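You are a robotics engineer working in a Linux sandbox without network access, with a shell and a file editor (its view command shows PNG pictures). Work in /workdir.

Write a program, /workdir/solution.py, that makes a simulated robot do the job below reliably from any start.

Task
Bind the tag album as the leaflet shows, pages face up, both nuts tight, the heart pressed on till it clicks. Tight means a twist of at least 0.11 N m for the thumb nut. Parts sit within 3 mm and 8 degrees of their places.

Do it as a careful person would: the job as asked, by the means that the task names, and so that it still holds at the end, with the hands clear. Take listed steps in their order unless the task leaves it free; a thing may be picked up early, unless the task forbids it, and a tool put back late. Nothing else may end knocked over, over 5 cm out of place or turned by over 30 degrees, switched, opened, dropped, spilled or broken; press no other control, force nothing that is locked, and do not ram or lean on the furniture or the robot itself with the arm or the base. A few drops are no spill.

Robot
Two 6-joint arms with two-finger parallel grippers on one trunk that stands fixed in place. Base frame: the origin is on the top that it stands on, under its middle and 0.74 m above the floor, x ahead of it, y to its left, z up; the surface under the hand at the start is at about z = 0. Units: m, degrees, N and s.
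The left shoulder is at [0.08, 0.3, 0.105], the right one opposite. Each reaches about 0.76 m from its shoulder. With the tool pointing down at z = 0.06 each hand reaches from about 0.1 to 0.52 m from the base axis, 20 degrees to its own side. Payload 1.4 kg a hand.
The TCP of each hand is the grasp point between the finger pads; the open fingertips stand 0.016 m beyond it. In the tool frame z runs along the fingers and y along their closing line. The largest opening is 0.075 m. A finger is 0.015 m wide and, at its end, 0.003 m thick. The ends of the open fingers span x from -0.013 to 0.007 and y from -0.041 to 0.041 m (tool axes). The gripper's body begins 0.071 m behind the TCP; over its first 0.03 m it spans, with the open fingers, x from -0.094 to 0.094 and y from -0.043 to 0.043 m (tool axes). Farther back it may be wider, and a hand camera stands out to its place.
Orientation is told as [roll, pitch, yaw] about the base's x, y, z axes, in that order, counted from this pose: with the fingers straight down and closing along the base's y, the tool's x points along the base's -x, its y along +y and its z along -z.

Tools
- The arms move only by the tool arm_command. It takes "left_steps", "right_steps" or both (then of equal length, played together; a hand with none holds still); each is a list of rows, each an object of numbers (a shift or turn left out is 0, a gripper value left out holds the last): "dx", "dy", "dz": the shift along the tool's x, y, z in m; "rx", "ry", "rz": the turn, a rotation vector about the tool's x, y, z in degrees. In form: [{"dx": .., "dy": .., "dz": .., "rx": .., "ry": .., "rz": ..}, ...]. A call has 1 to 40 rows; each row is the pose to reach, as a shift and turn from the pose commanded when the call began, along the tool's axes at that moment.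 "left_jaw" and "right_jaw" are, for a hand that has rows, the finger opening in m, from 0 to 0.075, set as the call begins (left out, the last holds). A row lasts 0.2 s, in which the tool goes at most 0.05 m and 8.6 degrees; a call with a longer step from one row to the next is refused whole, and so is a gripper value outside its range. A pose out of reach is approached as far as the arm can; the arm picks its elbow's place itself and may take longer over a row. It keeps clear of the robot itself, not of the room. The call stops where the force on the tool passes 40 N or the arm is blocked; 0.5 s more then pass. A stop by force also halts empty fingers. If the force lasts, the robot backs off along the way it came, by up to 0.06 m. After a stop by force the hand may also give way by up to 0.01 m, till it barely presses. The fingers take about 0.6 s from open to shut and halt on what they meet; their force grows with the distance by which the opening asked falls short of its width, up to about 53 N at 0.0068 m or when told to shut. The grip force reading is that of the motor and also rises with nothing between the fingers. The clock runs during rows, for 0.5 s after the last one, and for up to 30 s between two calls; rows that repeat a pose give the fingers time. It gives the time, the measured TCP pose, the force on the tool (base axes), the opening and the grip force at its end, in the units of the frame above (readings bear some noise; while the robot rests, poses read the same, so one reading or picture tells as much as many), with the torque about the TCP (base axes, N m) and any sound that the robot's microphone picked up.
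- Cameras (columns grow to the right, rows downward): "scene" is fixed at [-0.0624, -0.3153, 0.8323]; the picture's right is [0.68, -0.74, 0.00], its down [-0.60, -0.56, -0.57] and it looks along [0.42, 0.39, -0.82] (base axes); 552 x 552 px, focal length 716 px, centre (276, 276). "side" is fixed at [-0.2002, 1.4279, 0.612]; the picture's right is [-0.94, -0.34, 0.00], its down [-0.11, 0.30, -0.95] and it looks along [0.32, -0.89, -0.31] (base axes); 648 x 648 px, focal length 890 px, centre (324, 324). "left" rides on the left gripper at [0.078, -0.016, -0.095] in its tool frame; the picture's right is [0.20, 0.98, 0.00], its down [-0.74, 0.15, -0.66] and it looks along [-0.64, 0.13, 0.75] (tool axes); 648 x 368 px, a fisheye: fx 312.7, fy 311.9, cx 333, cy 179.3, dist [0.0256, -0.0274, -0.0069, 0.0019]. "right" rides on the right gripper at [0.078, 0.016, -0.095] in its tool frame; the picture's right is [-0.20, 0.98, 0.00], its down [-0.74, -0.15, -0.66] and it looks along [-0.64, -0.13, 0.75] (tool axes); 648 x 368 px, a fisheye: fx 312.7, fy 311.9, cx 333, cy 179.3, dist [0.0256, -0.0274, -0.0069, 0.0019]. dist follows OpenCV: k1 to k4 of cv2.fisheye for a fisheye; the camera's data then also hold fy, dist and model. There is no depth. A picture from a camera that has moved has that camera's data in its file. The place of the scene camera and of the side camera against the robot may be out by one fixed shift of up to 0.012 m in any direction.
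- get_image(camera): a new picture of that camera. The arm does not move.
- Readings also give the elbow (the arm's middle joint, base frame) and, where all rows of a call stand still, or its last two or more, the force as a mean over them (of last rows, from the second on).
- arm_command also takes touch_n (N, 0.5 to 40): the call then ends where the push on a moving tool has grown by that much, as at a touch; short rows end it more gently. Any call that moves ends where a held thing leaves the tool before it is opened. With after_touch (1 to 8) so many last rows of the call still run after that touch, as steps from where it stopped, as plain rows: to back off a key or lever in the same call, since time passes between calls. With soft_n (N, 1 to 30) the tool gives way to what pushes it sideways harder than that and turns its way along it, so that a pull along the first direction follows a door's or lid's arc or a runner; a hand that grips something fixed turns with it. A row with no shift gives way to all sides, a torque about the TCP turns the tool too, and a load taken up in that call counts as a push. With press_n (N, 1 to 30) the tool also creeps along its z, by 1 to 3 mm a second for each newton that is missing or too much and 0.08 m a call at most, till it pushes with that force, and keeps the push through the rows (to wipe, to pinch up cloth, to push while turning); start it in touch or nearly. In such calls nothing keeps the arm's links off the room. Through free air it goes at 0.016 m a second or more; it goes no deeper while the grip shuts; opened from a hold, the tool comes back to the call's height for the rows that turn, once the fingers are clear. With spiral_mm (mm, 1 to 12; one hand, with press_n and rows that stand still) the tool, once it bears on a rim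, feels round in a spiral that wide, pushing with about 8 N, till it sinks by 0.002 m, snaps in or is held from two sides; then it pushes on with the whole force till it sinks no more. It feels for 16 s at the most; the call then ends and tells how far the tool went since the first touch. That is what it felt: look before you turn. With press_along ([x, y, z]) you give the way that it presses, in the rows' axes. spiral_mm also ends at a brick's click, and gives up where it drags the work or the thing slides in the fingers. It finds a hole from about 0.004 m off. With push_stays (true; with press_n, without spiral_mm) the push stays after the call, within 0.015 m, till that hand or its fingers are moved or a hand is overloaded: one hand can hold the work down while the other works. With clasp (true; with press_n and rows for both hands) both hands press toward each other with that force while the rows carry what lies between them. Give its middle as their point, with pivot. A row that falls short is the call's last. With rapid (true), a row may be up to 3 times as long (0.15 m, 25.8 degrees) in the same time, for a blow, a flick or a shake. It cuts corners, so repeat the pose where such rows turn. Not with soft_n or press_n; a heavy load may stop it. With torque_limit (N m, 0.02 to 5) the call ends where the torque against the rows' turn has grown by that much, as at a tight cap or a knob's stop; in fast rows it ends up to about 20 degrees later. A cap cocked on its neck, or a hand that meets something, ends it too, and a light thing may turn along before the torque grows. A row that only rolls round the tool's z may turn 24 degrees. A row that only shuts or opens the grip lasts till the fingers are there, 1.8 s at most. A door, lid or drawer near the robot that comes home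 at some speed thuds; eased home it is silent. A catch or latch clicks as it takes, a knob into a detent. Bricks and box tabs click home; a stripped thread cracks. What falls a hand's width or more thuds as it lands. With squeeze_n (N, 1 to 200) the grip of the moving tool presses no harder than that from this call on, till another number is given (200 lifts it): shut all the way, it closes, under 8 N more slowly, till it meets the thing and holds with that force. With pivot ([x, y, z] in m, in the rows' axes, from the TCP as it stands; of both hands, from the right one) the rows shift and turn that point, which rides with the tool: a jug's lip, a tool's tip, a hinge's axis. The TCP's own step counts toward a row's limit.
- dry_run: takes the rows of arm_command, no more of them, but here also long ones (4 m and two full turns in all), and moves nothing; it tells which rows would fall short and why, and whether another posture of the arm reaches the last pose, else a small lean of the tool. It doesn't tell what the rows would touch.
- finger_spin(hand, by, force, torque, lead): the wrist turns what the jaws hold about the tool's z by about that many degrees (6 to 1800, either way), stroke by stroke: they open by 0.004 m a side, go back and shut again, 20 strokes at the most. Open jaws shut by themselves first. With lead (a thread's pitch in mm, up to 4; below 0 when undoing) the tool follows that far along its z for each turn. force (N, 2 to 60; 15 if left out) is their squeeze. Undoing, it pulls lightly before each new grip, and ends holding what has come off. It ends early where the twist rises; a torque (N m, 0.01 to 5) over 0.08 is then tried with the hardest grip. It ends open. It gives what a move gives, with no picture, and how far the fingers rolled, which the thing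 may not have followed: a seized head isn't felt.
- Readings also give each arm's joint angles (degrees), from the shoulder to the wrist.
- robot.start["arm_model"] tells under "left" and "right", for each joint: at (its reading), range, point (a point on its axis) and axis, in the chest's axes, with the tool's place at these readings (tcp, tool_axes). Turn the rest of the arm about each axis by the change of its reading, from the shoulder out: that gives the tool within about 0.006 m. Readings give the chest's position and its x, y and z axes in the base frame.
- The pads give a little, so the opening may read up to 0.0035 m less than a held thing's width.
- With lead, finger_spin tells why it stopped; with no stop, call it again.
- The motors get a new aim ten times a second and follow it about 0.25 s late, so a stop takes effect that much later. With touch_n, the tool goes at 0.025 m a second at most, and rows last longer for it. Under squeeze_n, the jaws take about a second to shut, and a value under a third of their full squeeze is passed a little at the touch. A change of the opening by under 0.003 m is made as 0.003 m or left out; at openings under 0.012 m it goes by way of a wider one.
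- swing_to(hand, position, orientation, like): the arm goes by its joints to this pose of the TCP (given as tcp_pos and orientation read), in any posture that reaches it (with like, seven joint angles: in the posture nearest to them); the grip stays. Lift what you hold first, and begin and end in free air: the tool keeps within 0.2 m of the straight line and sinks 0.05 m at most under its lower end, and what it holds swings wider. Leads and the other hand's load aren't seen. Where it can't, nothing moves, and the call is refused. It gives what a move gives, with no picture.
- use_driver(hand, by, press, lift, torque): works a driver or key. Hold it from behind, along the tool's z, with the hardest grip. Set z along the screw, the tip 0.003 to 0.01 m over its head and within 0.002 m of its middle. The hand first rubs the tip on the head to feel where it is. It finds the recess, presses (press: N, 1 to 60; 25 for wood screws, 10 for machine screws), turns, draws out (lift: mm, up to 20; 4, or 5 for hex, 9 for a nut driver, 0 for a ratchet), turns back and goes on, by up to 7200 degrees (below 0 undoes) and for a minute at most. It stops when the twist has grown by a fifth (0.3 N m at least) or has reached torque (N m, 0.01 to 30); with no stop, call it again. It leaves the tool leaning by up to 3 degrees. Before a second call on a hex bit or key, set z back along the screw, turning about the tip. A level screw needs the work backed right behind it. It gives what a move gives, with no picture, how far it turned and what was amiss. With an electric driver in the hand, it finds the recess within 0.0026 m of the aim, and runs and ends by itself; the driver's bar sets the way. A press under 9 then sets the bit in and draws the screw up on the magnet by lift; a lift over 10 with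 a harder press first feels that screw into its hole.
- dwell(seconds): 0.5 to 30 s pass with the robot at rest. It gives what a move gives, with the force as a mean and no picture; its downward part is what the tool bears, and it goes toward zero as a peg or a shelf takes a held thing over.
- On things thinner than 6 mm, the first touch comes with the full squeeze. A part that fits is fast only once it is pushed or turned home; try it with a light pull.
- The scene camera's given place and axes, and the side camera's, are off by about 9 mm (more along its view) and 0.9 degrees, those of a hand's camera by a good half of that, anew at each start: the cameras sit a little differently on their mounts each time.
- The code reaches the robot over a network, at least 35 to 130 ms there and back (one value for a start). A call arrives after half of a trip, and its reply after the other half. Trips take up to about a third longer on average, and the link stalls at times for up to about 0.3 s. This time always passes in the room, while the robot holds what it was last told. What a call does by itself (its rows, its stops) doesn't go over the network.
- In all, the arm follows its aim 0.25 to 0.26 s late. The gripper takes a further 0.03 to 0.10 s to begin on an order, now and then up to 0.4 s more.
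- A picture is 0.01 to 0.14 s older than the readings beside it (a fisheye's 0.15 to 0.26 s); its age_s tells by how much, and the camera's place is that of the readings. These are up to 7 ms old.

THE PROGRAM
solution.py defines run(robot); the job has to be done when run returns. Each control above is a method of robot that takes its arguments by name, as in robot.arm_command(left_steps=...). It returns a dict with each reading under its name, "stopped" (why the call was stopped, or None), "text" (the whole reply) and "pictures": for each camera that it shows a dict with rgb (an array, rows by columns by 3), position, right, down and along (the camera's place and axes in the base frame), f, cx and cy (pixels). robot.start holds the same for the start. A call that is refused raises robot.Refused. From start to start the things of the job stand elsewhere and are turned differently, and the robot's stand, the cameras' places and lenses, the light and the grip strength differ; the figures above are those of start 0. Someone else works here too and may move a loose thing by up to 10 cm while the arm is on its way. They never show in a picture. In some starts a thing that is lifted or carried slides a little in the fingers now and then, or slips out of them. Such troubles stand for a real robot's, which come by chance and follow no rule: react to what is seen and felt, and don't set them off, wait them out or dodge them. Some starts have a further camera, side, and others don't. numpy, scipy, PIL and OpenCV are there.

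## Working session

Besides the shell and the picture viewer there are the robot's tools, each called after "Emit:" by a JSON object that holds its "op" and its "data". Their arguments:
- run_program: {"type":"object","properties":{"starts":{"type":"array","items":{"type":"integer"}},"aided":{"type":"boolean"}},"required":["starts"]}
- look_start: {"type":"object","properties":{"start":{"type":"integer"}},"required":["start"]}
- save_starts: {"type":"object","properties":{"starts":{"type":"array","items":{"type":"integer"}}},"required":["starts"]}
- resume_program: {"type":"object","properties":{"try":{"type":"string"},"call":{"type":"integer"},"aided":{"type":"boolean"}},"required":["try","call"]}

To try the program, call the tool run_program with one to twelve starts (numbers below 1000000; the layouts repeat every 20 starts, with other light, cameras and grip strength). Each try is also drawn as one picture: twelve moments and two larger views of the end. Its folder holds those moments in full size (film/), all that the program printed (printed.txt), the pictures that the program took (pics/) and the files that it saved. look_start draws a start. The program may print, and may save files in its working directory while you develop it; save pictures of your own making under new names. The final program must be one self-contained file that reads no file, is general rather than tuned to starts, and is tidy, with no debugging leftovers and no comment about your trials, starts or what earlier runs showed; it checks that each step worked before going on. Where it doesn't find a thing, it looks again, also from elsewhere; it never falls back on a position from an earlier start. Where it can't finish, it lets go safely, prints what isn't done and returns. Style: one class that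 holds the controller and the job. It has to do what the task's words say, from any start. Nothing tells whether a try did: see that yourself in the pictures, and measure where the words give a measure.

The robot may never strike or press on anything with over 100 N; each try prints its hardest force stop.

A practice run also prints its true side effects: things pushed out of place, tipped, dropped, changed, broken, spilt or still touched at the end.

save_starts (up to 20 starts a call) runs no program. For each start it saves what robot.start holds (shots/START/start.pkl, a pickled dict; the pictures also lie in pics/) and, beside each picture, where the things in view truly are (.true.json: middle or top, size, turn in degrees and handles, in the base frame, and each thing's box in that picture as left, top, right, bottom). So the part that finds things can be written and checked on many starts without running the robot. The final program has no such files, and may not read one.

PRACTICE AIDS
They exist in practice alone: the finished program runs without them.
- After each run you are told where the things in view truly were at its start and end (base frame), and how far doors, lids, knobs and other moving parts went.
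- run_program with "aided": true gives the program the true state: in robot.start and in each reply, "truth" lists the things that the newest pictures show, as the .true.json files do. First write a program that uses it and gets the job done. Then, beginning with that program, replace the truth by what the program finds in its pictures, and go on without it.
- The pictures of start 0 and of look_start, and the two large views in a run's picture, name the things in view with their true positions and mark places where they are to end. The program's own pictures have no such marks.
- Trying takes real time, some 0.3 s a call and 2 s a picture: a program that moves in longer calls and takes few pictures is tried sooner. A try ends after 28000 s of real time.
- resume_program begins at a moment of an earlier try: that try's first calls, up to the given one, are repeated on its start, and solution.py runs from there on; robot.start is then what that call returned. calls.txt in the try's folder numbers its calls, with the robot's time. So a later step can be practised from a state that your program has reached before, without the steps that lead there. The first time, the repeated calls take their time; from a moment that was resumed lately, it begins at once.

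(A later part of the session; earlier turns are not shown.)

```bash
cd /workdir; cat src/d_arm.py; sed -n 1,380p src/e_job.py
```

```text
# ---------------------------------------------------------------- kinematics

JOINTS = [0, 1, 3, 4, 5, 6]  # the third of the seven readings is no joint
STRAIGHT = np.radians(14)  # the elbow's reading when the arm is stretched out

# How far the truth may lie from the readings: by offsets of the joints, of the
# tool and of the shoulder, and by the sag of four joints for each N m.
ERROR_SIGMA = np.r_[np.radians([2] * 6), sigma(4, 4, 1.2, 1.2), sigma(12, 8, 1.2, 2), [.01] * 4]


def make_chain(model, chest):
    axes = np.array(model['axis'])[JOINTS] @ chest[:3, :3].T
    tool = np.eye(4)
    tool[:3, :3] = Rotation.from_matrix(np.transpose(model['tool_axes'])).as_matrix()
    tool[:3, 3] = np.array(model['tcp']) * 1000
    return Record(axes=axes / norm(axes, axis=1)[:, None], tool=chest @ tool,
                  points=apply(chest, np.array(model['point'])[JOINTS] * 1000),
                  at=np.radians(model['at'])[JOINTS], limits=np.radians(model['range'])[JOINTS])


def forward(chain, joints):
    """The tool's pose in the base frame, how each joint moves it, and where the joints are."""
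    pose, axes, points = np.eye(4), [], []
    for axis, point, angle in zip(chain.axes, chain.points, joints - chain.at):
        axes.append(pose[:3, :3] @ axis)
        points.append(apply(pose, point))
        turn = twist(np.r_[0, 0, 0, axis * angle])
        turn[:3, 3] = point - turn[:3, :3] @ point
        pose = pose @ turn
    pose = pose @ chain.tool
    return pose, np.c_[np.cross(axes, pose[:3, 3] - points), axes].T, np.array(points)


def inverse(chain, pose):
    """The elbow-up joint angles for a pose in the base frame, or None. Limits are not checked."""
    joints = chain.at.copy()
    outward = pose[:3, 3] - chain.points[0]
    joints[0] = np.arctan2(outward[1], outward[0]) * chain.axes[0, 2]
    joints[5] += heading(pose @ inv(forward(chain, joints)[0])) * np.pi / 180 * np.sign(chain.axes[5, 2])
    for _ in range(25):
        reached, jacobian, _ = forward(chain, joints)
        miss = gap(reached, pose)
        if norm(miss[:3]) < .05 and norm(miss[3:]) < 1e-3:
            return (joints + np.pi) % (2 * np.pi) - np.pi
        change = np.linalg.lstsq(jacobian, miss, rcond=None)[0]
        joints += change / max(1, abs(change).max() / .4)
        if joints[2] < STRAIGHT:
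            break
    return None


def leeway(chain, pose):
    """The degrees to a joint's limit or the mm to the arm's full stretch at a pose, whichever are fewer."""
    joints = inverse(chain, pose)
    if joints is None:
        return -180
    shoulder, elbow, wrist = forward(chain, joints)[2][1:4]
    slack = norm(elbow - shoulder) + norm(wrist - elbow) - norm(wrist - shoulder)
    return min(slack, *np.degrees(np.minimum(joints - chain.limits[:, 0], chain.limits[:, 1] - joints)))


def error_terms(chain, joints):
    """How each source of error listed in ERROR_SIGMA nudges the true tool from where it is read."""
    pose, jacobian, points = forward(chain, joints)
    masses = [((points[1] + points[2]) / 2, 1.2, 1), ((points[2] + points[3]) / 2, 1., 2),
              (points[4], .4, 3), (apply(pose, [0, 0, -120]), .9, 5)]
    loads = [sum(np.cross(place - points[k], [0, 0, -.00981 * mass]) @ jacobian[3:, k]
                 for place, mass, link in masses if link >= k) for k in range(1, 5)]
    shoulder = np.eye(6)
    shoulder[:3, 3:] = np.cross(np.eye(3), pose[:3, 3] - points[0]).T
    return np.c_[jacobian, np.kron(np.eye(2), pose[:3, :3]), shoulder, jacobian[:, 1:5] * loads]


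# ------------------------------------------------------------------- the job

TIP = 17.  # how far the fingertips stand beyond the TCP
BODY = np.array([(x, y, np.interp(x, (-100, 10, 106), (-55, -58, -97)))  # the fingers' roots and the camera
                 for x, y in product(np.linspace(-100, 106, 21), np.linspace(-46, 46, 9))])
TRAVEL_HEIGHT = 100.  # of an empty hand's TCP, in the base frame
CLEARANCE = 13.  # under a load
OPEN_BY = (16, 9)  # how much wider than a part the fingers open to take it, if there is room and if not
SQUEEZE = 15  # N
PRESS = 30  # N, at the most, on the heart
SHAKE = (.9, -.8, .7, -.6, .5, -.42, .34, -.26, .18, -.1, 0, 0, 0)  # degrees; lets the joints' friction go
DIPS = np.array([(0, 0), (-.4, 0), (-.4, .8), (-.4, -.8), (.5, 0), (-1, 0), (.3, .8), (.3, -.8),  # places to try
                 (-1, -.8), (-1, .8), (0, -1.6), (0, 1.6), (.9, 0), (0, 0)])
OPEN_PLACES = [frame(x, y) for x, y in product((45, 15, 75), (-85, 85, -115, 115))]  # to lay a part by
TRIES = 12  # for each step
FAR = (20, 14, 10, 6, 3, 2, 2)  # reaches of a fit, in pixels, for a part that may be well off
LEANS = (31, -47)  # the hand's steepest, with its camera high and low; from one to the other it tips a part over
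TURNED = sigma(4, .5, 2, 12)  # how a part may lie whose heading is hard to tell
GUIDED = sigma(.5, 5, 6, .5)  # how a part may lie that the posts or the slot hold in place
THREADED = sigma(.45, 5, .5, .01)  # and a nut on its post
TIGHT = (.2, .14)  # N m beyond a free nut's twist: the aim, and the least that will do; 0.11 is asked for
JOINT_LAG = np.radians([.2, .35, .3, .3, .15, .1])  # by which friction holds moving joints back


def finger_points(opening):
    """Points all over the fingers, in the tool's frame."""
    ridges = fingers(opening) + [0, 0, TIP - FINGER_DEPTHS[0]]
    shares = np.linspace(0, 1, 5)[:, None, None, None, None]
    rings = ridges + shares * (np.roll(ridges, 1, 1) - ridges)
    return (rings[..., :-1, :] + shares[..., None] * np.diff(rings, axis=3)).reshape(-1, 3)


def hand_points(opening):
    return np.vstack([finger_points(opening), BODY])


def grips(headings, depth, leans=(0,), shifts=(0,), middle=0.):
    """Poses of the tool on a part, plainest first, with the fingertips at a depth over its foot."""
    poses, skin = [], finger_points(0)
    for lean, shift, yaw in sorted(product(leans, shifts, headings), key=lambda g: 2 * abs(g[0]) + abs(g[1])):
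        turned = frame(0, 0, 0, yaw, lean) @ DOWN
        pad = apply(turned, [0, 0, TIP - 3])
        poses.append(frame(middle - pad[0], shift - pad[1], depth - apply(turned, skin)[:, 2].min()) @ turned)
    return poses


def headroom(points, height):
    """How far the points stay above the things, whose height is told by this function."""
    return (points[:, 2] - height(points)).min()


def free_grips(part, start, choice, opening, height):
    """Those grips, numbered and deepest first, that still get a hold when raised clear of the things around."""
    hand, free = np.vstack([hand_points(wide) for wide in np.linspace(opening, min(opening, part.width + 3), 3)]), []
    for number, grip in enumerate(choice):
        rise = max(0, .6 - headroom(apply(start @ grip, hand), height))
        if rise < part.play:
            free.append((round(rise), number, inv(start) @ raised(start, rise) @ grip))
    return [entry[1:] for entry in sorted(free)]


def either_way(*values):
    return [0] + [sign * value for value, sign in product(values, (-1, 1))]


def make_part(name, shape, pose, width, marks, **traits):
    """A loose part. It has grips to fit it with, and spare grips to take it to one of its stands."""
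    usual = dict(rests=[np.eye(4)],  # how it lies on a level top: right side up, then fallen over
                 waist=(0, 0, 0),  # where it is gripped when it has fallen over
                 headings=range(-180, 180, 10),  # at which it is sought
                 is_round=False,
                 rolls=(),  # by which it may lean sideways on something
                 spread=sigma(4, 2, 2, 5),  # how far it may be from where it is expected
                 slide=sigma(1.5, 1.5, 3, 2),  # how far it may slide in the fingers
                 glare=0,  # how much of its colour it may lose where it shines
                 blur=0,  # a slide that is too small to tell
                 play=3,  # how much higher than planned it may be gripped
                 glimpsed=False,  # whether it has only been seen from afar
                 setbacks=0,
                 used=[],  # grips with which it has been taken
                 likely=[],  # poses that it may have fallen into
                 missed=[])  # poses at which it turned out not to be
    return Record(name=name, shape=shape, pose=pose, width=width, marks=marks, **{**usual, **traits})


def make_strips():
    """The last strip is held by its upper half: the fingers may not reach under it on the stack."""
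    shape, leans = strip_shape(), either_way(12, 24)
    stands = [place @ frame(yaw=yaw) for yaw, place in product((0, 180), STRIP_SEATS)]
    stands += [place @ frame(yaw=yaw) for yaw, place in product((0, 180, 90, -90), OPEN_PLACES)]
    return [make_part('spine strip', shape, seat, 16, POSTS * [0, 1, 0], headings=range(-90, 90, 5), play=2.5 - depth,
                      rolls=(-50, -25, 25, 50),
                      grips=grips((90, -90), depth, leans, either_way(14)),
                      spare=grips((90, -90), depth, leans, either_way(14, 28, 42)), stands=stands)
            for seat, depth in zip(STRIP_SEATS, (-2.5, -2.5, -2.5, .5))]


def make_sheets():
    choice = grips((90, -90), -2, either_way(12, 24), either_way(20, 38))
    stands = [seat @ frame(yaw=yaw) for yaw, seat in product((0, 90, -90, 180), SHEET_SEATS)]
    stands += [frame(-65, y, SEAT, yaw) for y, yaw in product((-125, -160), (90, -90))]  # across the strips' rails
    traits = dict(play=3.8, grips=choice, spare=choice, stands=stands)
    shapes = {name + ' page': sheet_shape(colour, 3.5, tag_marks(tags)) for name, (colour, tags) in PAGES.items()}
    shapes['front cover'] = sheet_shape(KRAFT, COVER_LABEL, [(put(box(5.7, 9.2), *SLOT), DARK)])
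    return [make_part(name, shapes[name], seat, 56, POSTS, **traits) for name, seat in zip(shapes, SHEET_SEATS)]


def make_nuts():
    """A nut may fall on its top or on its side."""
    around, shape = range(-180, 180, 30), nut_shape()
    traits = dict(rests=[np.eye(4)] + [laid(shape, frame(pitch=pitch)) for pitch in (180, 90)], waist=(0, 0, 7),
                  is_round=True, headings=[0], spread=sigma(4, .4, 1, .01), slide=sigma(.4, 1.5, 1, .01),
                  blur=.8, glare=.4, twists=[], started=False,
                  grips=grips(around, 3), spare=grips(around, 3, (0, -12, -24)),
                  stands=[place @ frame(yaw=yaw) for place, yaw in product(OPEN_PLACES, either_way(90))])
    return [make_part('thumb nut', shape, None, 20, np.zeros((1, 3)), **traits) for _ in POSTS]


def make_heart():
    """It may fall on its face, or come to stand on its lobes or on a straight edge."""
    shape = heart_shape()
    rests = [HEART_REST] + [laid(shape, frame(pitch=pitch) @ frame(yaw=yaw))
                            for pitch, yaw in ((180, 0), (90, 0), (90, 135.6), (90, -135.6))]
    return make_part('heart', shape, None, 28, np.array([[0, 3.5, -PEG], [0, -3.5, -PEG]]),
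                     rests=rests, waist=(5, 0, 4.5), spread=TURNED, slide=sigma(.6, 1.2, 3, 2), blur=1, glare=.75,
                     grips=grips((0, 180), 2, either_way(13, 26), middle=5),
                     spare=grips((0, 180), 2, either_way(13, 26, 39), middle=5),
                     stands=[place @ frame(yaw=yaw) for place, yaw in product(OPEN_PLACES, either_way(45, 90))])


def paced(poses, stride):
    """Rows through these poses, eased in and out, at most a stride apart."""
    steps = [gap(a, b) for a, b in zip(poses, poses[1:])]
    marks = np.cumsum([0] + [max(norm(s[:3]) / stride, np.degrees(norm(s[3:])) / 7.5, 1e-3) for s in steps])
    count = int(np.ceil(marks[-1] * np.pi / 2))
    places = np.interp(marks[-1] * (1 - np.cos(np.arange(1, count) * np.pi / count)) / 2, marks, range(len(poses)))
    return [nudge(poses[int(place)], steps[int(place)] * (place % 1)) for place in places] + poses[-1:]


def shaken(pose, size):
    """Rows that rock the tool about its TCP, less and less."""
    axis = pose[:3, :3] @ [1, 1, 0] + [0, 0, 1.5]
    return [nudge(pose, np.r_[0, 0, 0, axis * np.radians(angle * size)]) for angle in SHAKE]


def misfit(part, goal):
    """How far the part's holes or its peg lie beside those of the goal, and how far above them."""
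    miss = apply(part.pose, part.marks) - apply(goal, part.marks)
    return norm(miss[:, :2], axis=1).max(), miss[abs(miss[:, 2]).argmax(), 2]


def hangs(part):
    """How high the higher of a flat part's holes is."""
    return apply(part.pose, part.marks)[:, 2].max()


def rest_of(part):
    """That one of its ways to lie which is nearest to how the part is turned."""
    return max(part.rests, key=lambda rest: rest[2, :3] @ part.pose[2, :3])


def plan_of(part):
    """The frame of the surface on which the part lies."""
    return part.pose @ inv(rest_of(part))


def stands_round(part, rest):
    """Whether the part, lying in this way, is the same from all sides."""
    return part.is_round and tilt(rest) < 45


def footprint(part, margin):
    """A grid over the part's ground plan and a margin around it."""
    half = abs(corners(part.shape)[:, :2]).max(0) + margin
    return lift(np.array(list(product(*(np.linspace(-side, side, int(side / 2) + 2) for side in half)))), 0)


def dropped(part, plan, height):
    """The pose in which a part comes to rest over a place of the ground plan, given the height of things."""
    patch = footprint(part, -3)
    x, y, z = linprog([0, 0, 1], -patch - [0, 0, 1], -height(apply(plan, patch)), bounds=(None, None)).x
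    return plan @ frame(z=z, pitch=-np.degrees(np.arctan(x)), roll=np.degrees(np.arctan(y))) @ part.rests[0]


class Setback(Exception):
    """A step has not worked."""


def posture(arm, read):
    """The joint angles for a pose, or for one a little nearer the shoulder if it is just out of reach."""
    inward = np.r_[arm.chain.points[1] - read[:3, 3], 0, 0, 0]
    for share in (0, .02, .05):
        joints = inverse(arm.chain, nudge(read, share * inward))
        if joints is not None:
            return joints
    raise Setback('a place is out of reach')


class AlbumBinder:
    """Holds the robot, what is known of the kit, and the steps of the job."""

    def __init__(self, robot):
        self.robot = robot
        chest = frame(*np.array(robot.start['chest position']) * 1000)
        chest[:3, :3] = np.transpose(robot.start['chest axes'])
        self.arms = [Record(name=name, side=side, chain=make_chain(robot.start['arm_model'][name], chest),
                            mount=None, held=None, grip=None, source=None, engaged=None, parked=False,
                            sightings=[], errors=np.zeros(len(ERROR_SIGMA)), free_twists=[.07] * 5)
                     for name, side in (('left', 1), ('right', -1))]
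        self.take_readings(robot.start)
        for arm in self.arms:
            arm.aim = arm.read
        self.origin = None  # the board's pose in the base frame
        self.clicked = False

        self.board = Record(shape=board_shape(), pose=np.eye(4))
        self.nest = Record(shape=nest_shape(), pose=NEST)
        self.fixed = [self.board, self.nest, Record(shape=fittings_shape(), pose=np.eye(4))]
        self.back = Record(shape=sheet_shape(KRAFT, 3.5, tag_marks(PAGES['green'][1]), False), pose=NEST)
        self.posts = Record(shape=posts_shape(), pose=NEST)
        self.strips, self.sheets, self.nuts, self.heart = make_strips(), make_sheets(), make_nuts(), make_heart()
        self.cover = self.sheets[-1]
        self.things = [*self.fixed, self.back, self.posts, *self.strips, *self.sheets, *self.nuts, self.heart]

    # ---- where the hands are

    def take_readings(self, reply):
        for arm in self.arms:
            roll, pitch, yaw = reply[arm.name + '_orientation']
            arm.read = frame(*np.array(reply[arm.name + '_tcp_pos']) * 1000, yaw, pitch, roll) @ DOWN
            arm.joints = np.radians(reply[arm.name + '_joint angles'])[JOINTS]
            arm.opening = reply[arm.name + '_gripper_width'] * 1000

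    def learn(self, arm, tool):
        """Learns from a sighting of the tool how the arm's readings err."""
        terms, error = error_terms(arm.chain, arm.joints), gap(arm.read, self.origin @ tool)
        arm.sightings.append(Record(joints=arm.joints, terms=terms, error=error))
        noise = sigma(.7, .5, .15, .2)
        slopes = np.vstack([seen.terms / noise[:, None] for seen in arm.sightings])
        errors = np.concatenate([seen.error / noise for seen in arm.sightings])
        arm.errors = np.linalg.solve(slopes.T @ slopes + np.diag(ERROR_SIGMA ** -2), slopes.T @ errors)

    def reading_error(self, arm, joints):
        """The learnt error, and near the last sighting also what that left unexplained."""
        error = error_terms(arm.chain, joints) @ arm.errors
        for last in arm.sightings[-1:]:
            nearness = np.exp(-norm(np.degrees(joints - last.joints) / 40) ** 2)
            error += nearness * (last.error - last.terms @ arm.errors)
        return error

    def tool(self, arm):
        """Where the tool truly is."""
        return inv(self.origin) @ nudge(arm.read, self.reading_error(arm, arm.joints))

    def as_read(self, arm, tool):
        """What the readings will be with the tool truly at this pose."""
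        true = self.origin @ tool
        read = nudge(true, -self.reading_error(arm, arm.joints))
        for _ in range(2):
            read = nudge(true, -self.reading_error(arm, posture(arm, read)))
        return read

    # ---- moving

    @staticmethod
    def rows(arm, poses):
        """The poses as steps from the aim. Turns go on past half a circle."""
        steps = [np.zeros(6)]
        for pose in poses:
            step = untwist(inv(arm.aim) @ pose) * np.repeat([.001, 180 / np.pi], 3)
            if norm(step[3:] - steps[-1][3:]) > 180:
                step[3:] *= 1 - 360 / norm(step[3:])
            steps.append(step)
        return {arm.name + '_steps': [dict(zip(('dx', 'dy', 'dz', 'rx', 'ry', 'rz'), s.tolist())) for s in steps[1:]]}

    def command(self, arm, poses, opening=None, **options):
        """Runs through poses given as readings. Gives the last reply."""
        if opening is not None:
            options[arm.name + '_jaw'] = min(opening, 75) / 1000
        arm.parked = False
        for first in range(0, len(poses), 40):
            some = poses[first:first + 40]
            reply = self.robot.arm_command(**self.rows(arm, some), **options)
            self.take_readings(reply)
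            self.clicked |= any(sound in (reply.get('heard') or '') for sound in ('snap', 'click'))
            if reply['stopped']:
                arm.aim = arm.read
                break
            arm.aim = some[-1]
        return reply

    def over(self, arm, read):
        """A pose at travel height over this one, leaning outward as far as reach demands."""
        pose = raised(read, max(0, TRAVEL_HEIGHT - read[2, 3]))
        outward = (read[:3, 3] - arm.chain.points[0]) * [1, 1, 0]
        axis = np.cross(outward, [0, 0, 1]) / norm(outward)
        for lean in range(0, 40, 4):
            leaning = nudge(pose, np.r_[0, 0, 0, axis * np.radians(lean)])
            if leeway(arm.chain, leaning) > 2:
                return leaning
        raise Setback('a place is out of reach')

    def route(self, arm, read):
        """Poses up from where the hand is, across by the joints, and down to a pose."""
        start, end = (posture(arm, self.over(arm, pose)) for pose in (arm.aim, read))
        across = [forward(arm.chain, joints)[0] for joints in np.linspace(start, end, 10)]
        return [arm.aim, *(raised(pose, max(0, TRAVEL_HEIGHT - pose[2, 3])) for pose in across), read]

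    def settle(self, arm, poses, shake, opening=None, free=True):
        """Runs through the poses and rocks to rest. In free air, the next move makes up for what it ends short."""
        reply = self.command(arm, poses + shaken(poses[-1], shake), opening)
        if reply['stopped']:
            raise Setback(f"the {arm.name} arm was stopped: {reply['stopped']}")
        short = gap(arm.aim, arm.read)
        arm.aim = nudge(arm.aim, free * short * (1 if norm(short[:3]) > 2.5 else .5))

    def travel(self, arm, read, opening=None):
        """Takes the tool over the kit to a pose given as a reading."""
        self.settle(arm, paced(self.route(arm, read), 36), .8, opening)

    def carry(self, arm, tool):
        """Takes the tool to a true pose, with its load a finger's width over whatever lies on the way."""
        read, height = self.as_read(arm, tool), self.terrain(arm.held, 12)
        load = np.vstack([hand_points(arm.held.width), apply(inv(arm.grip), footprint(arm.held, 0))])
        poses, needs = [], []
        for joints in np.linspace(posture(arm, arm.aim), posture(arm, read), 40):
            poses.append(forward(arm.chain, joints)[0])
            points = apply(inv(self.origin) @ nudge(poses[-1], self.reading_error(arm, joints)), load)
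            needs.append(poses[-1][2, 3] + CLEARANCE + (np.maximum(height(points), NUT_HEIGHT) - points[:, 2]).max())
        places = np.array(poses)[:, :2, 3]
        levels = [np.max(needs - norm(places - place, axis=1)) for place in places]
        across = [raised(pose, level - pose[2, 3]) for pose, level in zip(poses, levels)]
        self.settle(arm, paced([arm.aim, *across, read], 20), .8)

    def approach(self, arm, tool, stride):
        return paced([arm.aim, self.as_read(arm, tool)], stride)

    def move(self, arm, tool, shake=1., stride=8):
        """Takes the tool straight to a true pose near by."""
        self.settle(arm, self.approach(arm, tool, stride), shake)

    def guide(self, arm, goal, stride=2):
        """Takes the held part straight to a pose where it may touch something, and looks."""
        self.settle(arm, self.approach(arm, goal @ arm.grip, stride), .6, free=False)
        self.look(arm)

    def push(self, arm):
        """Presses straight down, ever harder, till it clicks, and lets up."""
        start = arm.aim
        for depth in np.arange(3, 6 + 2 * PRESS, 3):
            reply = self.command(arm, shaken(raised(start, -depth), .4))
            if self.clicked or reply['stopped'] or reply[arm.name + '_force'][2] > PRESS:
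                break
        self.command(arm, paced([arm.aim, start], 6))

    def park(self, arm):
        if not arm.parked:
            self.travel(arm, frame(270, 390 * arm.side, 165, 15 * arm.side, -12) @ DOWN)
            arm.parked = True

    def clear_for(self, arm):
        for other in self.arms:
            if other is not arm:
                self.park(other)

    # ---- seeing

    def known(self, *without):
        return [t for t in self.things if t.pose is not None and not any(t is other for other in without)]

    def picture(self, arm):
        """A view from the arm's camera. The first clear one also tells how the camera sits on the tool."""
        view = make_view(self.robot.get_image(camera=arm.name)['pictures'][arm.name])
        if arm.mount is None:
            mount, share = fit_fingers(view, inv(arm.read) @ view.pose, arm.opening)
            if share < .6:
                raise Setback(f'the {arm.name} camera does not show the fingers clearly')
            arm.mount = mount
        hide_hand(view, arm.mount, arm.opening)
```

```bash
cd /workdir; sed -n 380,740p src/e_job.py
```

```text
        hide_hand(view, arm.mount, arm.opening)
        return view

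    def locate(self, arm, view, near, unsure=None):
        """Corrects the view's pose by the things at rest, of which one may have been moved. Tells if it worked."""
        def settle_on(pose):
            view.pose = pose
            if arm.held:
                arm.held.pose = pose @ inv(arm.mount) @ inv(arm.grip)

        resting, expected, fixed = self.known(arm.held, unsure), view.pose, len(self.fixed)
        for rough in (False, True) if near else (True,):
            settle_on(expected)
            if rough:
                settle_on(inv(fit_patches(view, resting)) @ expected)
            spread = CAMERA_SIGMA if rough else sigma(3, 3, .6, .6)
            shift, agree, visible = fit(view, self.known(), resting, view.pose, spread, (7, 4, 2.5, 2))
            trusted = np.arange(len(resting)) != fixed + np.argmax(visible[fixed:] - 1.8 * agree[fixed:])
            if (agree[trusted].sum() > max(17, .55 * visible[trusted].sum())
                    and agree[:fixed].sum() > .4 * visible[:fixed].sum() - 4):
                settle_on(inv(shift) @ view.pose)
                return True
        settle_on(expected)
        return False

    def look(self, arm, unsure=None):
        """A picture that tells where the tool is, and how a held part sits in it."""
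        view = self.picture(arm)
        view.pose = self.tool(arm) @ arm.mount
        if arm.held and arm.opening < arm.held.width - 6:
            raise Setback(f'the {arm.held.name} is not in the fingers')
        if not self.locate(arm, view, len(arm.sightings) > 1, unsure):
            raise Setback(f'the {arm.name} camera cannot make out the kit')
        self.learn(arm, view.pose @ inv(arm.mount))
        if arm.held:
            self.check_grip(arm, view)
        return view

    def check_grip(self, arm, view):
        """Sees whether the held part has slid. A small part's distance from the camera tells little."""
        part, expected = arm.held, arm.held.pose
        if not (self.follow(view, part) or self.refit(view, part, .3 * part.slide, (3, 2), .35)):
            raise Setback(f'the {part.name} has shifted in the fingers')
        slid, ray = gap(expected, part.pose), expected[:3, 3] - view.pose[:3, 3]
        if norm(np.cross(slid[:3], ray)) / norm(ray) + 12 * norm(slid[3:]) < part.blur:
            part.pose = expected
        arm.grip = inv(part.pose) @ view.pose @ inv(arm.mount)

    def refit(self, view, part, spread, reaches=(10, 6, 3, 2, 2), least=.55, pivot=None):
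        """Corrects a part's pose by the picture. Gives the share of its edges that agree, if it is there."""
        pivot = part.pose if pivot is None else pivot
        shift, (agree,), (visible,) = fit(view, self.known(), [part], pivot, spread, reaches)
        if agree < least * max(visible, 14):
            return 0
        part.pose = shift @ part.pose
        return agree / visible

    def follow(self, view, part):
        """Like refit, for a part that may have slid or tipped."""
        return self.refit(view, part, part.slide, (5, 3, 2, 2)) or self.refit(view, part, 3.3 * part.slide, FAR)

    def see(self, view, part):
        """Like refit, for a loose part. One that rests on the board or on a seat is taken to lie just so."""
        rest, plan = rest_of(part), plan_of(part)
        spread = (part.spread if rest is part.rests[0] else TURNED) * ([1, 1, 1, 2, 5, 1] if tilt(plan) > 8 else 1)
        share = self.refit(view, part, spread, pivot=plan)
        if not share or not looks_like(view, self.known(part), part):
            return 0
        plan = part.pose @ inv(rest)
        for level in (0, SEAT):
            if tilt(plan) < 3 and abs(plan[2, 3] - level) < 1.6:
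                flat = frame(*plan[:2, 3], level, heading(plan))
                part.pose = flat @ rest
                self.refit(view, part, np.minimum(spread, sigma(2, .02, .02, 2)), (4, 2), pivot=flat)
        return share

    def find_board(self):
        album = self.nest.shape + self.back.shape
        for (x, y, yaw), arm in product(((300, 250, -70), (260, 130, -40), (360, 330, -50)), self.arms):
            self.travel(arm, frame(x, y * arm.side, 150, yaw * arm.side, -6) @ DOWN, 75)
            try:
                view = self.picture(arm)
            except Setback:
                continue
            camera = view.pose = arm.read @ arm.mount
            for pose in spot(view, album, frame(z=11), range(-40, 41, 8), [], overhead(350, 0, 600, 900, 2.5)):
                view.pose = NEST @ inv(pose) @ camera
                if self.locate(arm, view, False):
                    yaw = heading(camera @ inv(view.pose))
                    x, y, _ = camera[:3, 3] - apply(frame(yaw=yaw), view.pose[:3, 3])
                    self.origin = frame(x, y, 11, yaw)
                    self.learn(arm, view.pose @ inv(arm.mount))
                    return
            self.park(arm)
        raise Setback('the kit board is nowhere to be seen')

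    def scan(self, arm, place, parts, anywhere=True):
        """Takes the arm to where its camera has a place of the board well in view, and seeks these parts.

        After each setback it looks from another side.
        """
        target = apply(self.origin, [*place, 0])
        toward = (target - arm.chain.points[0])[:2]
        short = norm(toward) - np.clip(norm(toward) - 30, 190, 370)
        yaw = np.degrees(np.arctan2(toward[1], toward[0])) + (0, 18, -18)[sum(part.setbacks for part in parts) % 3]
        x, y, _ = target - apply(frame(yaw=yaw), [short, 0, 0])
        try:
            self.clear_for(arm)
            self.travel(arm, self.over(arm, frame(max(x, 200), y, 135, yaw, np.clip(5 - short / 6, -25, 0)) @ DOWN), 75)
            view = self.look(arm, *parts[:1])
        except Setback:
            return False
        return all([self.search(view, part, anywhere) for part in parts])

    @staticmethod
    def choose(part, poses, judge):
        """Gives the part that pose, as corrected by the judge, which is judged best, or none. Tells the verdict."""
        verdicts = [(0, None)]
        for part.pose in poses:
            verdicts.append((judge(), part.pose))
        verdict, part.pose = max(verdicts, key=lambda one: one[0])
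        return verdict

    def guesses(self, view, part, others, by_edges, height):
        """Poses in which a part may lie, on the board, on other things or rolled against them."""
        camera, rest, poses = view.pose[:3, 3], part.rests[0], []
        for pose in spot(view, part.shape, rest, part.headings, others, overhead(-15, 0, 342, 620, 1.5), by_edges):
            plan = pose @ inv(rest)
            for level in (-11, 0, SEAT, 15, 22, 29, 36):
                x, y, _ = plan[:3, 3] + (camera - plan[:3, 3]) * level / (camera[2] - part.shape[-1].high)
                place = frame(x, y, 0, heading(plan))
                lying = dropped(part, place, height)
                if abs(lying[2, 3] - rest[2, 3] - level) < 4.5:
                    poses.append(lying)
                if level == 0 and tilt(lying @ inv(rest)) > 2:
                    poses.append(pose)
                if level == 0 and height(apply(place, footprint(part, 5))).max() > 3:
                    poses += [place @ frame(z=part.width / 2 * np.sin(np.radians(abs(roll))), pitch=roll)
                              for roll in part.rolls]
        return poses

    def upsets(self, view, part, height):
        """Poses in which a small part may lie, any way up, wherever the picture has a stray patch of its colour."""
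        levels, poses = np.arange(-11., POST_TOP + 1), []
        for pixel in stains(view, self.known(part), part):
            ray = ground(view, np.tile(pixel, (len(levels), 1)), levels[:, None] + 7)
            for (x, y, _), level, top in zip(ray, levels, height(ray)):
                if -.5 < top - level <= .5:
                    poses += [frame(x, y, top, yaw) @ rest for rest in part.rests
                              for yaw in range(0, 360, 360 if stands_round(part, rest) else 36)]
        return poses

    def likelihood(self, view, part, height, former):
        """Corrects a part's guessed pose, and tells how well that explains the picture and rests on something.

        In doubt the part lies in its former way.
        """
        share, rest, plan = self.see(view, part), rest_of(part), plan_of(part)
        base = apply(plan, footprint(part, -1))
        room = base[:, 2] - height(base)
        if share:
            share -= .15 * lacks_holes(view, self.known(), part)
        if share < .62 or np.percentile(room, 40) < -2.5 or room.min() > 4:
            return 0
        if part.pose[0, 3] > 156 or doubles(view, self.known(part), part):
            return 0
        if stands_round(part, rest) and is_near(view, part):  # upside down, a nut shows its narrow collar
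            share -= .35 * (is_even(view, plan @ frame(z=NUT_HEIGHT), COLLAR + .6) != (rest is part.rests[0]))
        share -= .02 * np.clip(-np.percentile(room, 8), 0, 4) + .04 * (tilt(plan) > 12) + .12 * (rest is not former)
        return share * .8 ** sum(norm(gap(pose, part.pose)[:3]) < 3 for pose in part.missed)

    def search(self, view, part, anywhere=True):
        """Seeks a part in this picture, first on the open board. Tells whether it was found."""
        height, verdict, poses = self.terrain(part), 0, part.likely
        former = part.rests[0] if part.pose is None else rest_of(part)
        ways = [lambda: self.guesses(view, part, self.known(part, self.board), False, height),
                lambda: self.guesses(view, part, self.known(part), True, height),
                lambda: self.guesses(view, part, [], False, height)]
        if part.setbacks and part.rests[1:]:
            ways.insert(0, lambda: self.upsets(view, part, height))
        for way in ways if anywhere else ways[:1]:
            if verdict < .85:
                poses = poses + [part.pose] * (part.pose is not None) + way()
                verdict, poses = self.choose(part, poses, lambda: self.likelihood(view, part, height, former)), []
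        part.glimpsed = not (verdict and is_near(view, part))
        return verdict > 0

    def survey(self, parts, anywhere=True):
        """Looks over the board, from one place after another, till all these parts are found."""
        for places in (((40, 90), (20, -40)), ((-70, 170), (110, 0), (-90, -20), (90, 210))):
            for arm, (x, y) in product(self.arms, places):
                missing = [part for part in parts if part.pose is None]
                if missing or len(arm.sightings) < 2:
                    self.scan(arm, (x, y * arm.side), missing, anywhere)

    def seek(self, part):
        """Finds a lost part, first around the hand that was at work, and makes sure of it from near by."""
        for arm in self.arms:
            if part.pose is None and not arm.parked:
                self.scan(arm, self.tool(arm)[:2, 3], [part])
        self.survey([part])
        found = part.pose
        if found is None:
            raise Setback(f'the {part.name} is nowhere to be seen')
        for arm in sorted(self.arms, key=lambda arm: -arm.side * (self.origin @ found)[1, 3]):
            part.pose = found
            if self.scan(arm, found[:2, 3], [part]) and norm(gap(found, part.pose)[:2]) < 40:
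                part.glimpsed = False
                return
        part.missed = [*part.missed, found]
        raise Setback(f'the {part.name} is not where it was seen')

    # ---- planning

    def terrain(self, part, margin=1):
        """A function that tells how high the things, other than this part, stand around given points."""
        area = overhead(0, 0, 400, 660, 1)
        drawing = draw(area, self.known(part))
        heights = cv2.dilate(drawing.heights[drawing.faces], np.ones((2 * margin + 1,) * 2))

        def height(points):
            leaflet = (points[:, 0] - 160) * 1.4
            beside = np.where(abs(points[:, 1]) > 305, 125, -11)
            kit = pick(heights, project(area, apply(inv(area.pose), points)), -11)
            return np.max([kit, leaflet, beside], 0)
        return height

    def free_stands(self, part):
        """Its poses on those of its stands where nothing else is in the part's way, the nearest first."""
        height, patch = self.terrain(part), footprint(part, 11)
        free = [stand @ rest_of(part) for stand in part.stands if headroom(apply(stand, patch), height) > -.5]
        return sorted(free, key=lambda stand: norm(gap(stand, part.pose)[:2]))

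    def reaches(self, arm, tool, room):
        """Whether the arm has this much leeway at a pose and just above it."""
        try:
            read = self.as_read(arm, tool)
        except Setback:
            return False
        return all(leeway(arm.chain, raised(read, up)) > room for up in (25, 0))

    def keeps_clear(self, arm, tool, opening):
        """Whether the way to a pose, and a little around it, keeps the robot clear of itself."""
        self.clear_for(arm)
        read, margin = self.as_read(arm, tool), 6 + max(0, opening - arm.opening) / 2
        try:
            poses = self.route(arm, read)[1:]
        except Setback:
            return False
        around = [frame(-6) @ read, read @ frame(y=margin), read @ frame(y=-margin)]
        poses += around + [raised(pose, 30) for pose in around]
        return 'every row is in reach' in self.robot.dry_run(**self.rows(arm, poses))['text']

    def sweep(self, arm, seat):
        """The longest run of headings, clockwise, through which the arm can roll the tool over a nut's seat."""
        def tool(yaw):
            return seat @ frame(z=24, yaw=yaw) @ DOWN

        outward = apply(self.origin, seat[:3, 3]) - arm.chain.points[0]
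        middle = np.degrees(np.arctan2(outward[1], outward[0])) - heading(self.origin)
        runs = groupby(middle - 7.5 * np.arange(-15, 16), lambda yaw: self.reaches(arm, tool(yaw), 2))
        run = max((list(yaws) for reached, yaws in runs if reached), key=len, default=[])
        while run and not all(self.keeps_clear(arm, tool(yaw), 36) for yaw in (run[0], run[len(run) // 2], run[-1])):
            run = run[2:-2]
        return np.array(run)

    def way(self, part, start, ends, choice, arms, openings=None, height=None):
        """An arm, a grip, an opening and one of the ends with which the part can be carried from the start.

        A grip that has been tried twice gives way to the others.
        """
        height, tried = height or self.terrain(part), set()
        for opening in openings or np.add(part.width, OPEN_BY):
            free = free_grips(part, start, choice, opening, height)[:80]
            free.sort(key=lambda entry: sum(np.allclose(entry[1], used, atol=.1) for used in part.used) // 2)
            for room, (number, grip), arm in product((12, 4), free, arms):
                if (arm.name, number) in tried or not self.reaches(arm, start @ grip, room):
                    continue
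                roomy = (end for end in ends if headroom(apply(end @ grip, BODY), height) > 0)
                end = next((end for end in roomy if self.reaches(arm, end @ grip, room)), None)
                if end is not None:
                    if all(self.keeps_clear(arm, place @ grip, opening) for place in (start, end)):
                        return Record(arm=arm, grip=grip, opening=opening, end=end)
                    tried.add((arm.name, number))
        return None

    # ---- handling

    def take(self, part, way, rise=22):
        """Looks at the part once more, grips it and lifts it."""
        if way is None:
            raise Setback(f'the {part.name} is out of reach')
        arm, grip, part.used = way.arm, way.grip, [*part.used, way.grip]
        self.travel(arm, self.as_read(arm, raised(part.pose @ grip, 25)), way.opening)
        for _ in range(5):
            view = self.look(arm)
            if not self.see(view, part):
                part.missed = [*part.missed, part.pose]
                self.search(view, part)
                raise Setback(f'the {part.name} is not where it was seen')
            miss = untwist(inv(self.tool(arm)) @ part.pose @ grip)
            if norm(miss[:2]) < 1.2 and abs(miss[2]) < .7:
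                break
            self.move(arm, part.pose @ grip, .8)
        if part.setbacks and part.rests[1:]:
            seen = part.pose
            if self.search(view, part) and part.pose[:3, 2] @ seen[:3, 2] < .9:
                raise Setback(f'the {part.name} lies otherwise than it seemed')
            part.pose, part.glimpsed = seen, False
        self.command(arm, [arm.aim] * 6, 0, squeeze_n=SQUEEZE)
        tool = self.tool(arm)
        if not -6 < arm.opening - part.width < 2:
            part.glimpsed = True
            self.command(arm, [arm.aim] * 4, way.opening)
            raise Setback(f'the fingers have not closed on the {part.name}')
        middle = apply(inv(tool) @ part.pose, apply(grip, [0, 0, TIP - 3]))
        arm.held, arm.source, arm.engaged = part, part.pose, None if rise else part.pose
        arm.grip = inv(part.pose) @ tool @ frame(y=middle[1])  # the fingers have centred it
        if rise:
            self.move(arm, raised(tool, rise))
        self.look(arm)

    def let_go(self, arm):
        """Opens the fingers a little and lifts them clear."""
        part, arm.held = arm.held, None
        self.command(arm, [arm.aim] * 4, part.width + 12)
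        self.move(arm, raised(self.tool(arm), 35), .5, 12)

    def check(self, arm, part, place):
        """Sees how a part lies that should be at this place."""
        part.pose = place
        view = self.look(arm, part)
        if not (self.choose(part, [place, *part.likely], lambda: self.refit(view, part, GUIDED, (6, 4, 3, 2, 2))) > .65
                or self.choose(part, [place], lambda: self.refit(view, part, GUIDED, FAR) or self.follow(view, part))
                or self.search(view, part)):
            raise Setback(f'the {part.name} is not where it was put')

    def release(self, arm):
        """Lets go of a part on its posts or in its slot, and checks on it."""
        part = arm.held
        self.let_go(arm)
        self.check(arm, part, arm.engaged)

    def lay_by(self, arm, stand):
        """Puts the held part down on a stand."""
        lowest = apply(stand @ arm.grip, hand_points(arm.held.width + 12))[:, 2].min()
        down = raised(stand @ arm.grip, max(.5, 1 - lowest))
        self.carry(arm, raised(down, 15))
        self.command(arm, self.approach(arm, down, 4) + [self.as_read(arm, down)] * 2, touch_n=6)
        arm.held.pose = stand
        self.let_go(arm)

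    def shove(self, part, distance=40):
        """Pushes a part that cannot be gripped, with the shut fingers, toward where there is room."""
        height, plan, choices = self.terrain(part), plan_of(part), []
        foot = apply(plan, footprint(part, -1))
        for yaw in heading(plan) + np.arange(0, 360, 90):
            course = frame(*plan[:2, 3], 0, yaw)
            shifts = np.linspace(0, distance, 11)[:, None] * course[:3, 0]
            ahead = [(height(foot + shift) - foot[:, 2]).max() for shift in shifts]
            clutter = np.mean(height(apply(plan, footprint(part, 10)) + shifts[-1]) != 0)
```

```bash
cd /workdir; sed -n 740,1060p src/e_job.py; cat src/f_run.py; cat mk.sh ex10.py
```

```text
            clutter = np.mean(height(apply(plan, footprint(part, 10)) + shifts[-1]) != 0)
            edge = apply(inv(course), foot)
            behind = course @ frame(*edge[edge[:, 0] < edge[:, 0].min() + 2].mean(0) - [8, 0, 0])
            if max(ahead) < max(0, ahead[0]) + 2.5:
                choices.append((clutter, behind, shifts))
        for _, behind, shifts in sorted(choices, key=lambda choice: choice[0]):
            way = self.way(part, behind, [behind @ frame(distance)], grips((90, -90), 0, either_way(12, 24)), self.arms,
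                           [0], lambda points: np.max([height(points + shift) for shift in shifts], 0))
            if way:
                arm = way.arm
                self.travel(arm, self.as_read(arm, raised(behind @ way.grip, 30)), 0)
                self.look(arm)
                self.move(arm, behind @ way.grip)
                self.command(arm, self.approach(arm, way.end @ way.grip, 6), touch_n=12)
                self.move(arm, raised(frame(*-shifts[1]) @ self.tool(arm), 30), .5)
                return

    def fetch(self, part, ends, arms, choice=None, spare=None):
        """Takes the part with a grip that suits one of the ends, by way of a stand if need be."""
        choice, spare = choice or part.grips, spare or part.spare
        way = self.way(part, part.pose, ends, choice, arms)
        if way is None:
            suitable = (stand for stand in self.free_stands(part) if self.way(part, stand, ends, choice, arms))
            for stand in islice(suitable, 20):
                detour = self.way(part, part.pose, [stand], spare, self.arms)
                if detour:
                    self.take(part, detour)
                    self.lay_by(detour.arm, stand)
                    way = self.way(part, part.pose, ends, choice, arms)
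                    break
            else:
                part.missed, part.glimpsed = [*part.missed, part.pose], True
                self.shove(part)
        self.take(part, way)
        return way.arm, way.end

    def set_upright(self, part):
        """Tips a part that has fallen over back, by nearly a quarter turn at a time."""
        for _ in range(4):
            rest = rest_of(part)
            if rest is part.rests[0]:
                return
            middle, _, height = apply(rest, part.waist)
            depth = max(1.5, height - 4.5)
            steep = [grips([yaw], depth, [lean], middle=middle)[0] for yaw, lean in zip((0, 180), LEANS)]
            around = range(0, 360, 30 if stands_round(part, rest) else 180)
            spare = grips(around, depth, either_way(13, 26), middle=middle)
            tipped = inv(rest) @ laid(part.shape, frame(pitch=LEANS[1] - LEANS[0]) @ rest)
            ends = [stand @ tipped for stand in self.free_stands(part)]
            self.lay_by(*self.fetch(part, ends, self.arms, list(inv(rest) @ steep), list(inv(rest) @ spare)))
            self.seek(part)
        raise Setback(f'the {part.name} does not stay upright')

    def bring(self, arm, goal):
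        """Carries the held part to a little above the goal, and looks."""
        self.carry(arm, raised(goal, 10) @ arm.grip)
        return self.look(arm)

    def align(self, arm, goal, within=.6):
        """Brings the held part to the goal, in free air."""
        for attempt in range(8):
            self.move(arm, goal @ arm.grip)
            self.look(arm)
            beside, above = misfit(arm.held, goal)
            if beside < within + .06 * attempt and abs(above) < 1.3:
                return
        raise Setback(f'the {arm.held.name} does not come to rest over its place')

    def insert(self, arm, hover, drop, enough):
        """Aligns the held part in the air and lowers it. Where it lands on a rim, it is tried a little aside."""
        drift = np.zeros(2)
        for offset in 1.5 * DIPS[:8]:
            aim = frame(*offset) @ hover
            self.align(arm, aim)
            self.guide(arm, frame(*-drift, -drop) @ aim)
            if misfit(arm.held, hover)[1] < -enough:
                return
            drift = .8 * drift + .5 * gap(aim, arm.held.pose)[:2]
            self.move(arm, raised(self.tool(arm), 6), .5)
        raise Setback(f'the {arm.held.name} does not go into its place')

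    def thread(self, arm, goal):
        """Dips the held part past the posts' ledge. Where it catches, it is lifted and dipped a little aside."""
        over, under = (raised(goal, LEDGE + rise - goal[2, 3]) for rise in (2.5, -5.5))
        drift = np.zeros(2)
        for number, offset in enumerate(DIPS):
            if hangs(arm.held) < LEDGE - 1.2:
                return
            if number:
                self.guide(arm, frame(*offset - drift) @ over)
            self.guide(arm, frame(*offset - drift) @ under)
            drift = .8 * drift + .5 * (gap(goal, arm.held.pose)[:2] - offset)
        raise Setback(f'the {arm.held.name} catches on the posts')

    def lower(self, arm, goal, floor):
        """Slides the held part down the posts, till it lies or the fingertips are down to the floor."""
        for _ in range(3):
            tips = apply(goal @ arm.grip, hand_points(arm.held.width))[:, 2].min()
            low = raised(goal, max(0, floor - tips))
            if abs(misfit(arm.held, low)[1]) > 2.2:
                self.guide(arm, low, 4)

    def press(self, part, goal, height):
        """Presses with the shut fingers on the top, at this height, of a part that is almost home."""
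        way = self.way(part, goal, [goal], grips(either_way(45, 90), height, (0, -12, -24)), self.arms, [0])
        if way is None:
            raise Setback(f'the {part.name} is out of reach')
        arm, touch = way.arm, way.grip
        over = raised(goal @ touch, max(0, misfit(part, goal)[1]) + 2)
        self.travel(arm, self.as_read(arm, raised(over, 15)), 0)
        self.look(arm, part)
        self.move(arm, over)
        self.push(arm)
        self.move(arm, raised(goal @ touch, 38), .5)
        self.command(arm, [arm.aim] * 3, 45)
        self.check(arm, part, goal)

    def start_thread(self, arm, tip):
        """Sets the held nut on a post's tip. Once the thread has taken it, lifting it would lift the album."""
        self.bring(arm, raised(tip, 10))
        self.align(arm, raised(tip, 10), .7)
        arm.engaged = tip
        for _ in range(3):
            self.guide(arm, raised(tip, -1.5))
            beside, above = misfit(arm.held, tip)
            if beside < 1.6 and above < 2:
                break

    def roll(self, arm, seat, headings, heights):
        """Rows that roll the tool over a nut's seat, each ahead by what the joints' friction holds back."""
        reads = [self.as_read(arm, seat @ frame(z=z, yaw=yaw) @ DOWN) for yaw, z in zip(headings, heights)]
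        joints = np.array([posture(arm, read) for read in reads])
        ahead = JOINT_LAG * np.tanh(np.gradient(np.degrees(joints), axis=0) / .15)
        return [nudge(read, forward(arm.chain, at)[1] @ step) for read, at, step in zip(reads, joints, ahead)]

    def straddle(self, arm, nut, seat, yaw):
        """Brings the open fingers round a nut on its post, with their tips above the cover's label."""
        for attempt in range(6):
            view, before = self.look(arm, nut), nut.pose
            nut.pose = seat @ frame(z=(inv(seat) @ before)[2, 3])
            if self.refit(view, nut, THREADED, (8, 5, 3, 2, 2), .5):
                nut.started |= misfit(nut, seat)[1] < 4.5
            elif not nut.started:
                nut.pose = None
                raise Setback('the thumb nut has come off its post')
            tool = seat @ frame(z=TIP + max(nut.pose[2, 3] - seat[2, 3] + 4, COVER_LABEL + 1.8), yaw=yaw) @ DOWN
            miss = gap(self.tool(arm), tool)
            if norm(miss[:2]) < 1.3 + .1 * attempt and abs(miss[2]) < 1.1 + .1 * attempt:
                return
            self.move(arm, tool, .8)
        raise Setback('the fingers do not come to rest round the thumb nut')

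    def stroke(self, arm, nut, seat, headings, length=40):
        """Turns the gripped nut, so many rows at a time, till it holds; lets go and rolls back.

        Gives the twists with which it has held, beyond that of a free nut.
        """
        height, twists = self.tool(arm)[2, 3] - seat[2, 3], []
        rows = self.roll(arm, seat, headings, height - np.linspace(.3, 1, len(headings)))
        for done in range(length, len(rows) + length, length):
            reply = self.command(arm, rows[done - length:done])
            reading, free = reply[arm.name + '_wrist_torque'][2], np.median(arm.free_twists)
            if reading > free + .09:
                twists.append(reading - free)
            else:
                arm.free_twists.append(reading)
            if reply['stopped'] or len(twists) == 3:
                break
        arm.held = None
        self.command(arm, [arm.aim] * 3, nut.width + 14)
        if reply['stopped']:
            raise Setback(f"the {arm.name} arm was stopped: {reply['stopped']}")
        back = headings[:done][::-1]
        self.settle(arm, self.roll(arm, seat, back, height + 3 * np.sin(np.linspace(.1, np.pi, len(back))) ** .3), .8)
        return twists

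    # ---- the steps

    def stack(self, part, level):
        """Puts a strip or a sheet on the posts, with its foot at this height."""
        is_strip = part.width < 20
        places = [frame(POSTS[0, 0], 0, level, yaw) for yaw in (0, 180)] if is_strip else [frame(z=level)]
        ends = [self.posts.pose @ place for place in places]
        goal, lying = min(ends, key=lambda end: misfit(part, end)[0]), min(level + 4, LEDGE - 1)
        if misfit(part, goal)[0] > 3 or hangs(part) > POST_TOP - 3:
            arm, goal = self.fetch(part, ends, self.arms)
            caught = [raised(goal, LEDGE - level - abs(roll) * .7) @ frame(roll=roll) for roll in (0, 7, -7)]
            part.likely = [goal, raised(goal, POST_TOP - level), *caught]
            hover = raised(goal, POST_TOP + 2.5 - level)
            self.bring(arm, hover)
            self.insert(arm, hover, 7.2, 4.5)
        elif hangs(part) > lying:
            way = self.way(part, part.pose, [goal], part.grips, self.arms)
            self.take(part, way, 0)
            arm = way.arm
        else:
            arm = None
        if arm:
            arm.engaged = goal
            self.thread(arm, goal)
            self.lower(arm, goal, level + 6 if is_strip else level - 3)
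            self.release(arm)
        if misfit(part, goal)[0] > 2.5 or hangs(part) > lying:
            raise Setback(f'the {part.name} does not lie flat on the stack')
        part.pose = goal if is_strip else frame(*part.pose[:2, 3], level, heading(part.pose))

    def fasten(self, nut, post):
        """Sets a nut on a post and screws it down till it is tight."""
        seat = frame(*apply(self.posts.pose, post)[:2], STACK_TOP)
        sweeps = {arm.name: self.sweep(arm, seat) for arm in self.arms}
        arms = sorted(self.arms, key=lambda arm: -len(sweeps[arm.name]))
        arms = [arm for arm in arms if len(sweeps[arm.name]) > max(6, .6 * len(sweeps[arms[0].name]))]
        if not arms:
            raise Setback('the post is out of reach')
        if nut.started or misfit(nut, seat)[0] < 4:
            arm, headings = arms[0], sweeps[arms[0].name]
            self.clear_for(arm)
            self.travel(arm, self.as_read(arm, nut.pose @ frame(z=45, yaw=headings[0]) @ DOWN), nut.width + 14)
        else:
            arm, _ = self.fetch(nut, [seat @ frame(yaw=yaw) for yaw in (0, 90, -90, 180)], arms)
            headings = sweeps[arm.name]
            arm.grip = frame(yaw=headings[0] - heading(arm.grip @ DOWN)) @ arm.grip  # the nut is round
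            nut.likely = [raised(seat, POST_TOP - 1 - STACK_TOP)]
            self.start_thread(arm, nut.likely[0])
            self.stroke(arm, nut, seat, headings)
        for _ in range(500 // len(headings)):
            self.straddle(arm, nut, seat, headings[0])
            near, tries = misfit(nut, seat)[1] < 3.4, len(nut.twists) // 3
            if near and tries and np.mean(sorted(nut.twists)[-3:]) >= np.interp(tries, (2, 5), TIGHT):
                self.move(arm, raised(self.tool(arm), 35), .5, 12)
                return
            self.command(arm, [arm.aim] * 6, 0, squeeze_n=45 + 6 * tries if near else SQUEEZE)
            twists = self.stroke(arm, nut, seat, headings, 3 if near else 40)
            nut.twists = nut.twists + twists if near else []
        raise Setback('the thumb nut does not come tight')

    def pin(self, heart):
        """Sets the heart's peg into the cover's slot and presses it on."""
        slot = frame(*SLOT, SHEET + COVER_LABEL)
        goal = self.cover.pose @ slot
        beside, above = misfit(heart, goal)
        if beside > 4 or not self.clicked and (beside > 3 or above > PEG - 1.5):
            arm, _ = self.fetch(heart, [goal], self.arms)
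            self.refit(self.bring(arm, raised(goal, PEG + 6)), self.cover, sigma(1, .3, .3, 1), (4, 3, 2))
            goal, self.clicked = self.cover.pose @ slot, False
            heart.likely = [goal, raised(goal, 3)]
            self.insert(arm, raised(goal, PEG + 3), 8, 4.6)
            arm.engaged = goal
            self.command(arm, [arm.aim] * 3, 0, squeeze_n=55)
            self.push(arm)
            self.release(arm)
        if not self.clicked:
            self.press(heart, goal, HEART_HEIGHT)
        if not self.clicked or misfit(heart, goal)[0] > 4:
            raise Setback('the heart has not clicked home')

    def recover(self):
        """Frees the hands and lifts them. A part that is on its posts or in its slot is let go there."""
        for arm in self.arms:
            part = arm.held
            if part and arm.opening < part.width - 6:
                arm.held = part.pose = None
            elif part and arm.engaged is not None:
                self.release(arm)
            elif part:
                stands = [s for s in self.free_stands(part) if self.reaches(arm, s @ arm.grip, 3)]
                self.lay_by(arm, (stands + [arm.source])[0])
                part.glimpsed = True
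            if arm.read[2, 3] < TRAVEL_HEIGHT - 30:
                self.travel(arm, self.over(arm, arm.aim))

    def persist(self, step, part, *details):
        """Tries a step till it has worked."""
        for attempt in range(TRIES):
            try:
                if attempt:
                    self.recover()
                if part.pose is None or part.glimpsed:
                    self.seek(part)
                self.set_upright(part)
                return step(part, *details)
            except (Setback, self.robot.Refused) as setback:
                part.setbacks += 1
                print(f'Setback: {setback}.')
        raise Setback(f'the {part.name} could not be put in its place')

    def withdraw(self):
        """Lets go of whatever is held and takes both hands aside."""
        for _ in range(TRIES):
            try:
                self.recover()
                for arm in self.arms:
                    self.park(arm)
                return
            except (Setback, self.robot.Refused) as setback:
                print(f'Setback: {setback}.')

    def run(self):
        steps = []
        for number, (strip, sheet) in enumerate(zip(self.strips, self.sheets)):
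            level = SHEET + number * (STRIP + SHEET)
            steps += [(self.stack, strip, level), (self.stack, sheet, level + STRIP)]
        steps += [(self.fasten, nut, post) for nut, post in zip(self.nuts, POSTS)] + [(self.pin, self.heart)]
        try:
            self.find_board()
            self.survey([*self.nuts, self.heart], False)
            while steps:
                self.persist(*steps[0])
                del steps[0]
        except (Setback, self.robot.Refused) as setback:
            print(f'Stopping: {setback}.')
        self.withdraw()
        print('Not in place: ' + ', '.join(step[1].name for step in steps) + '.' if steps else 'The album is bound.')


def run(robot):
    AlbumBinder(robot).run()
#!/bin/bash
# mk.sh [extra]: builds solution.py
cd /workdir
if [ -z "$1" ]; then cat src/[a-z]_*.py > solution.py; else cat src/[a-z]_*.py dbg.py "$@" > solution.py; fi
python -m py_compile solution.py && wc -l solution.py
VERBOSE=False
def main(b):
    b.run()
```

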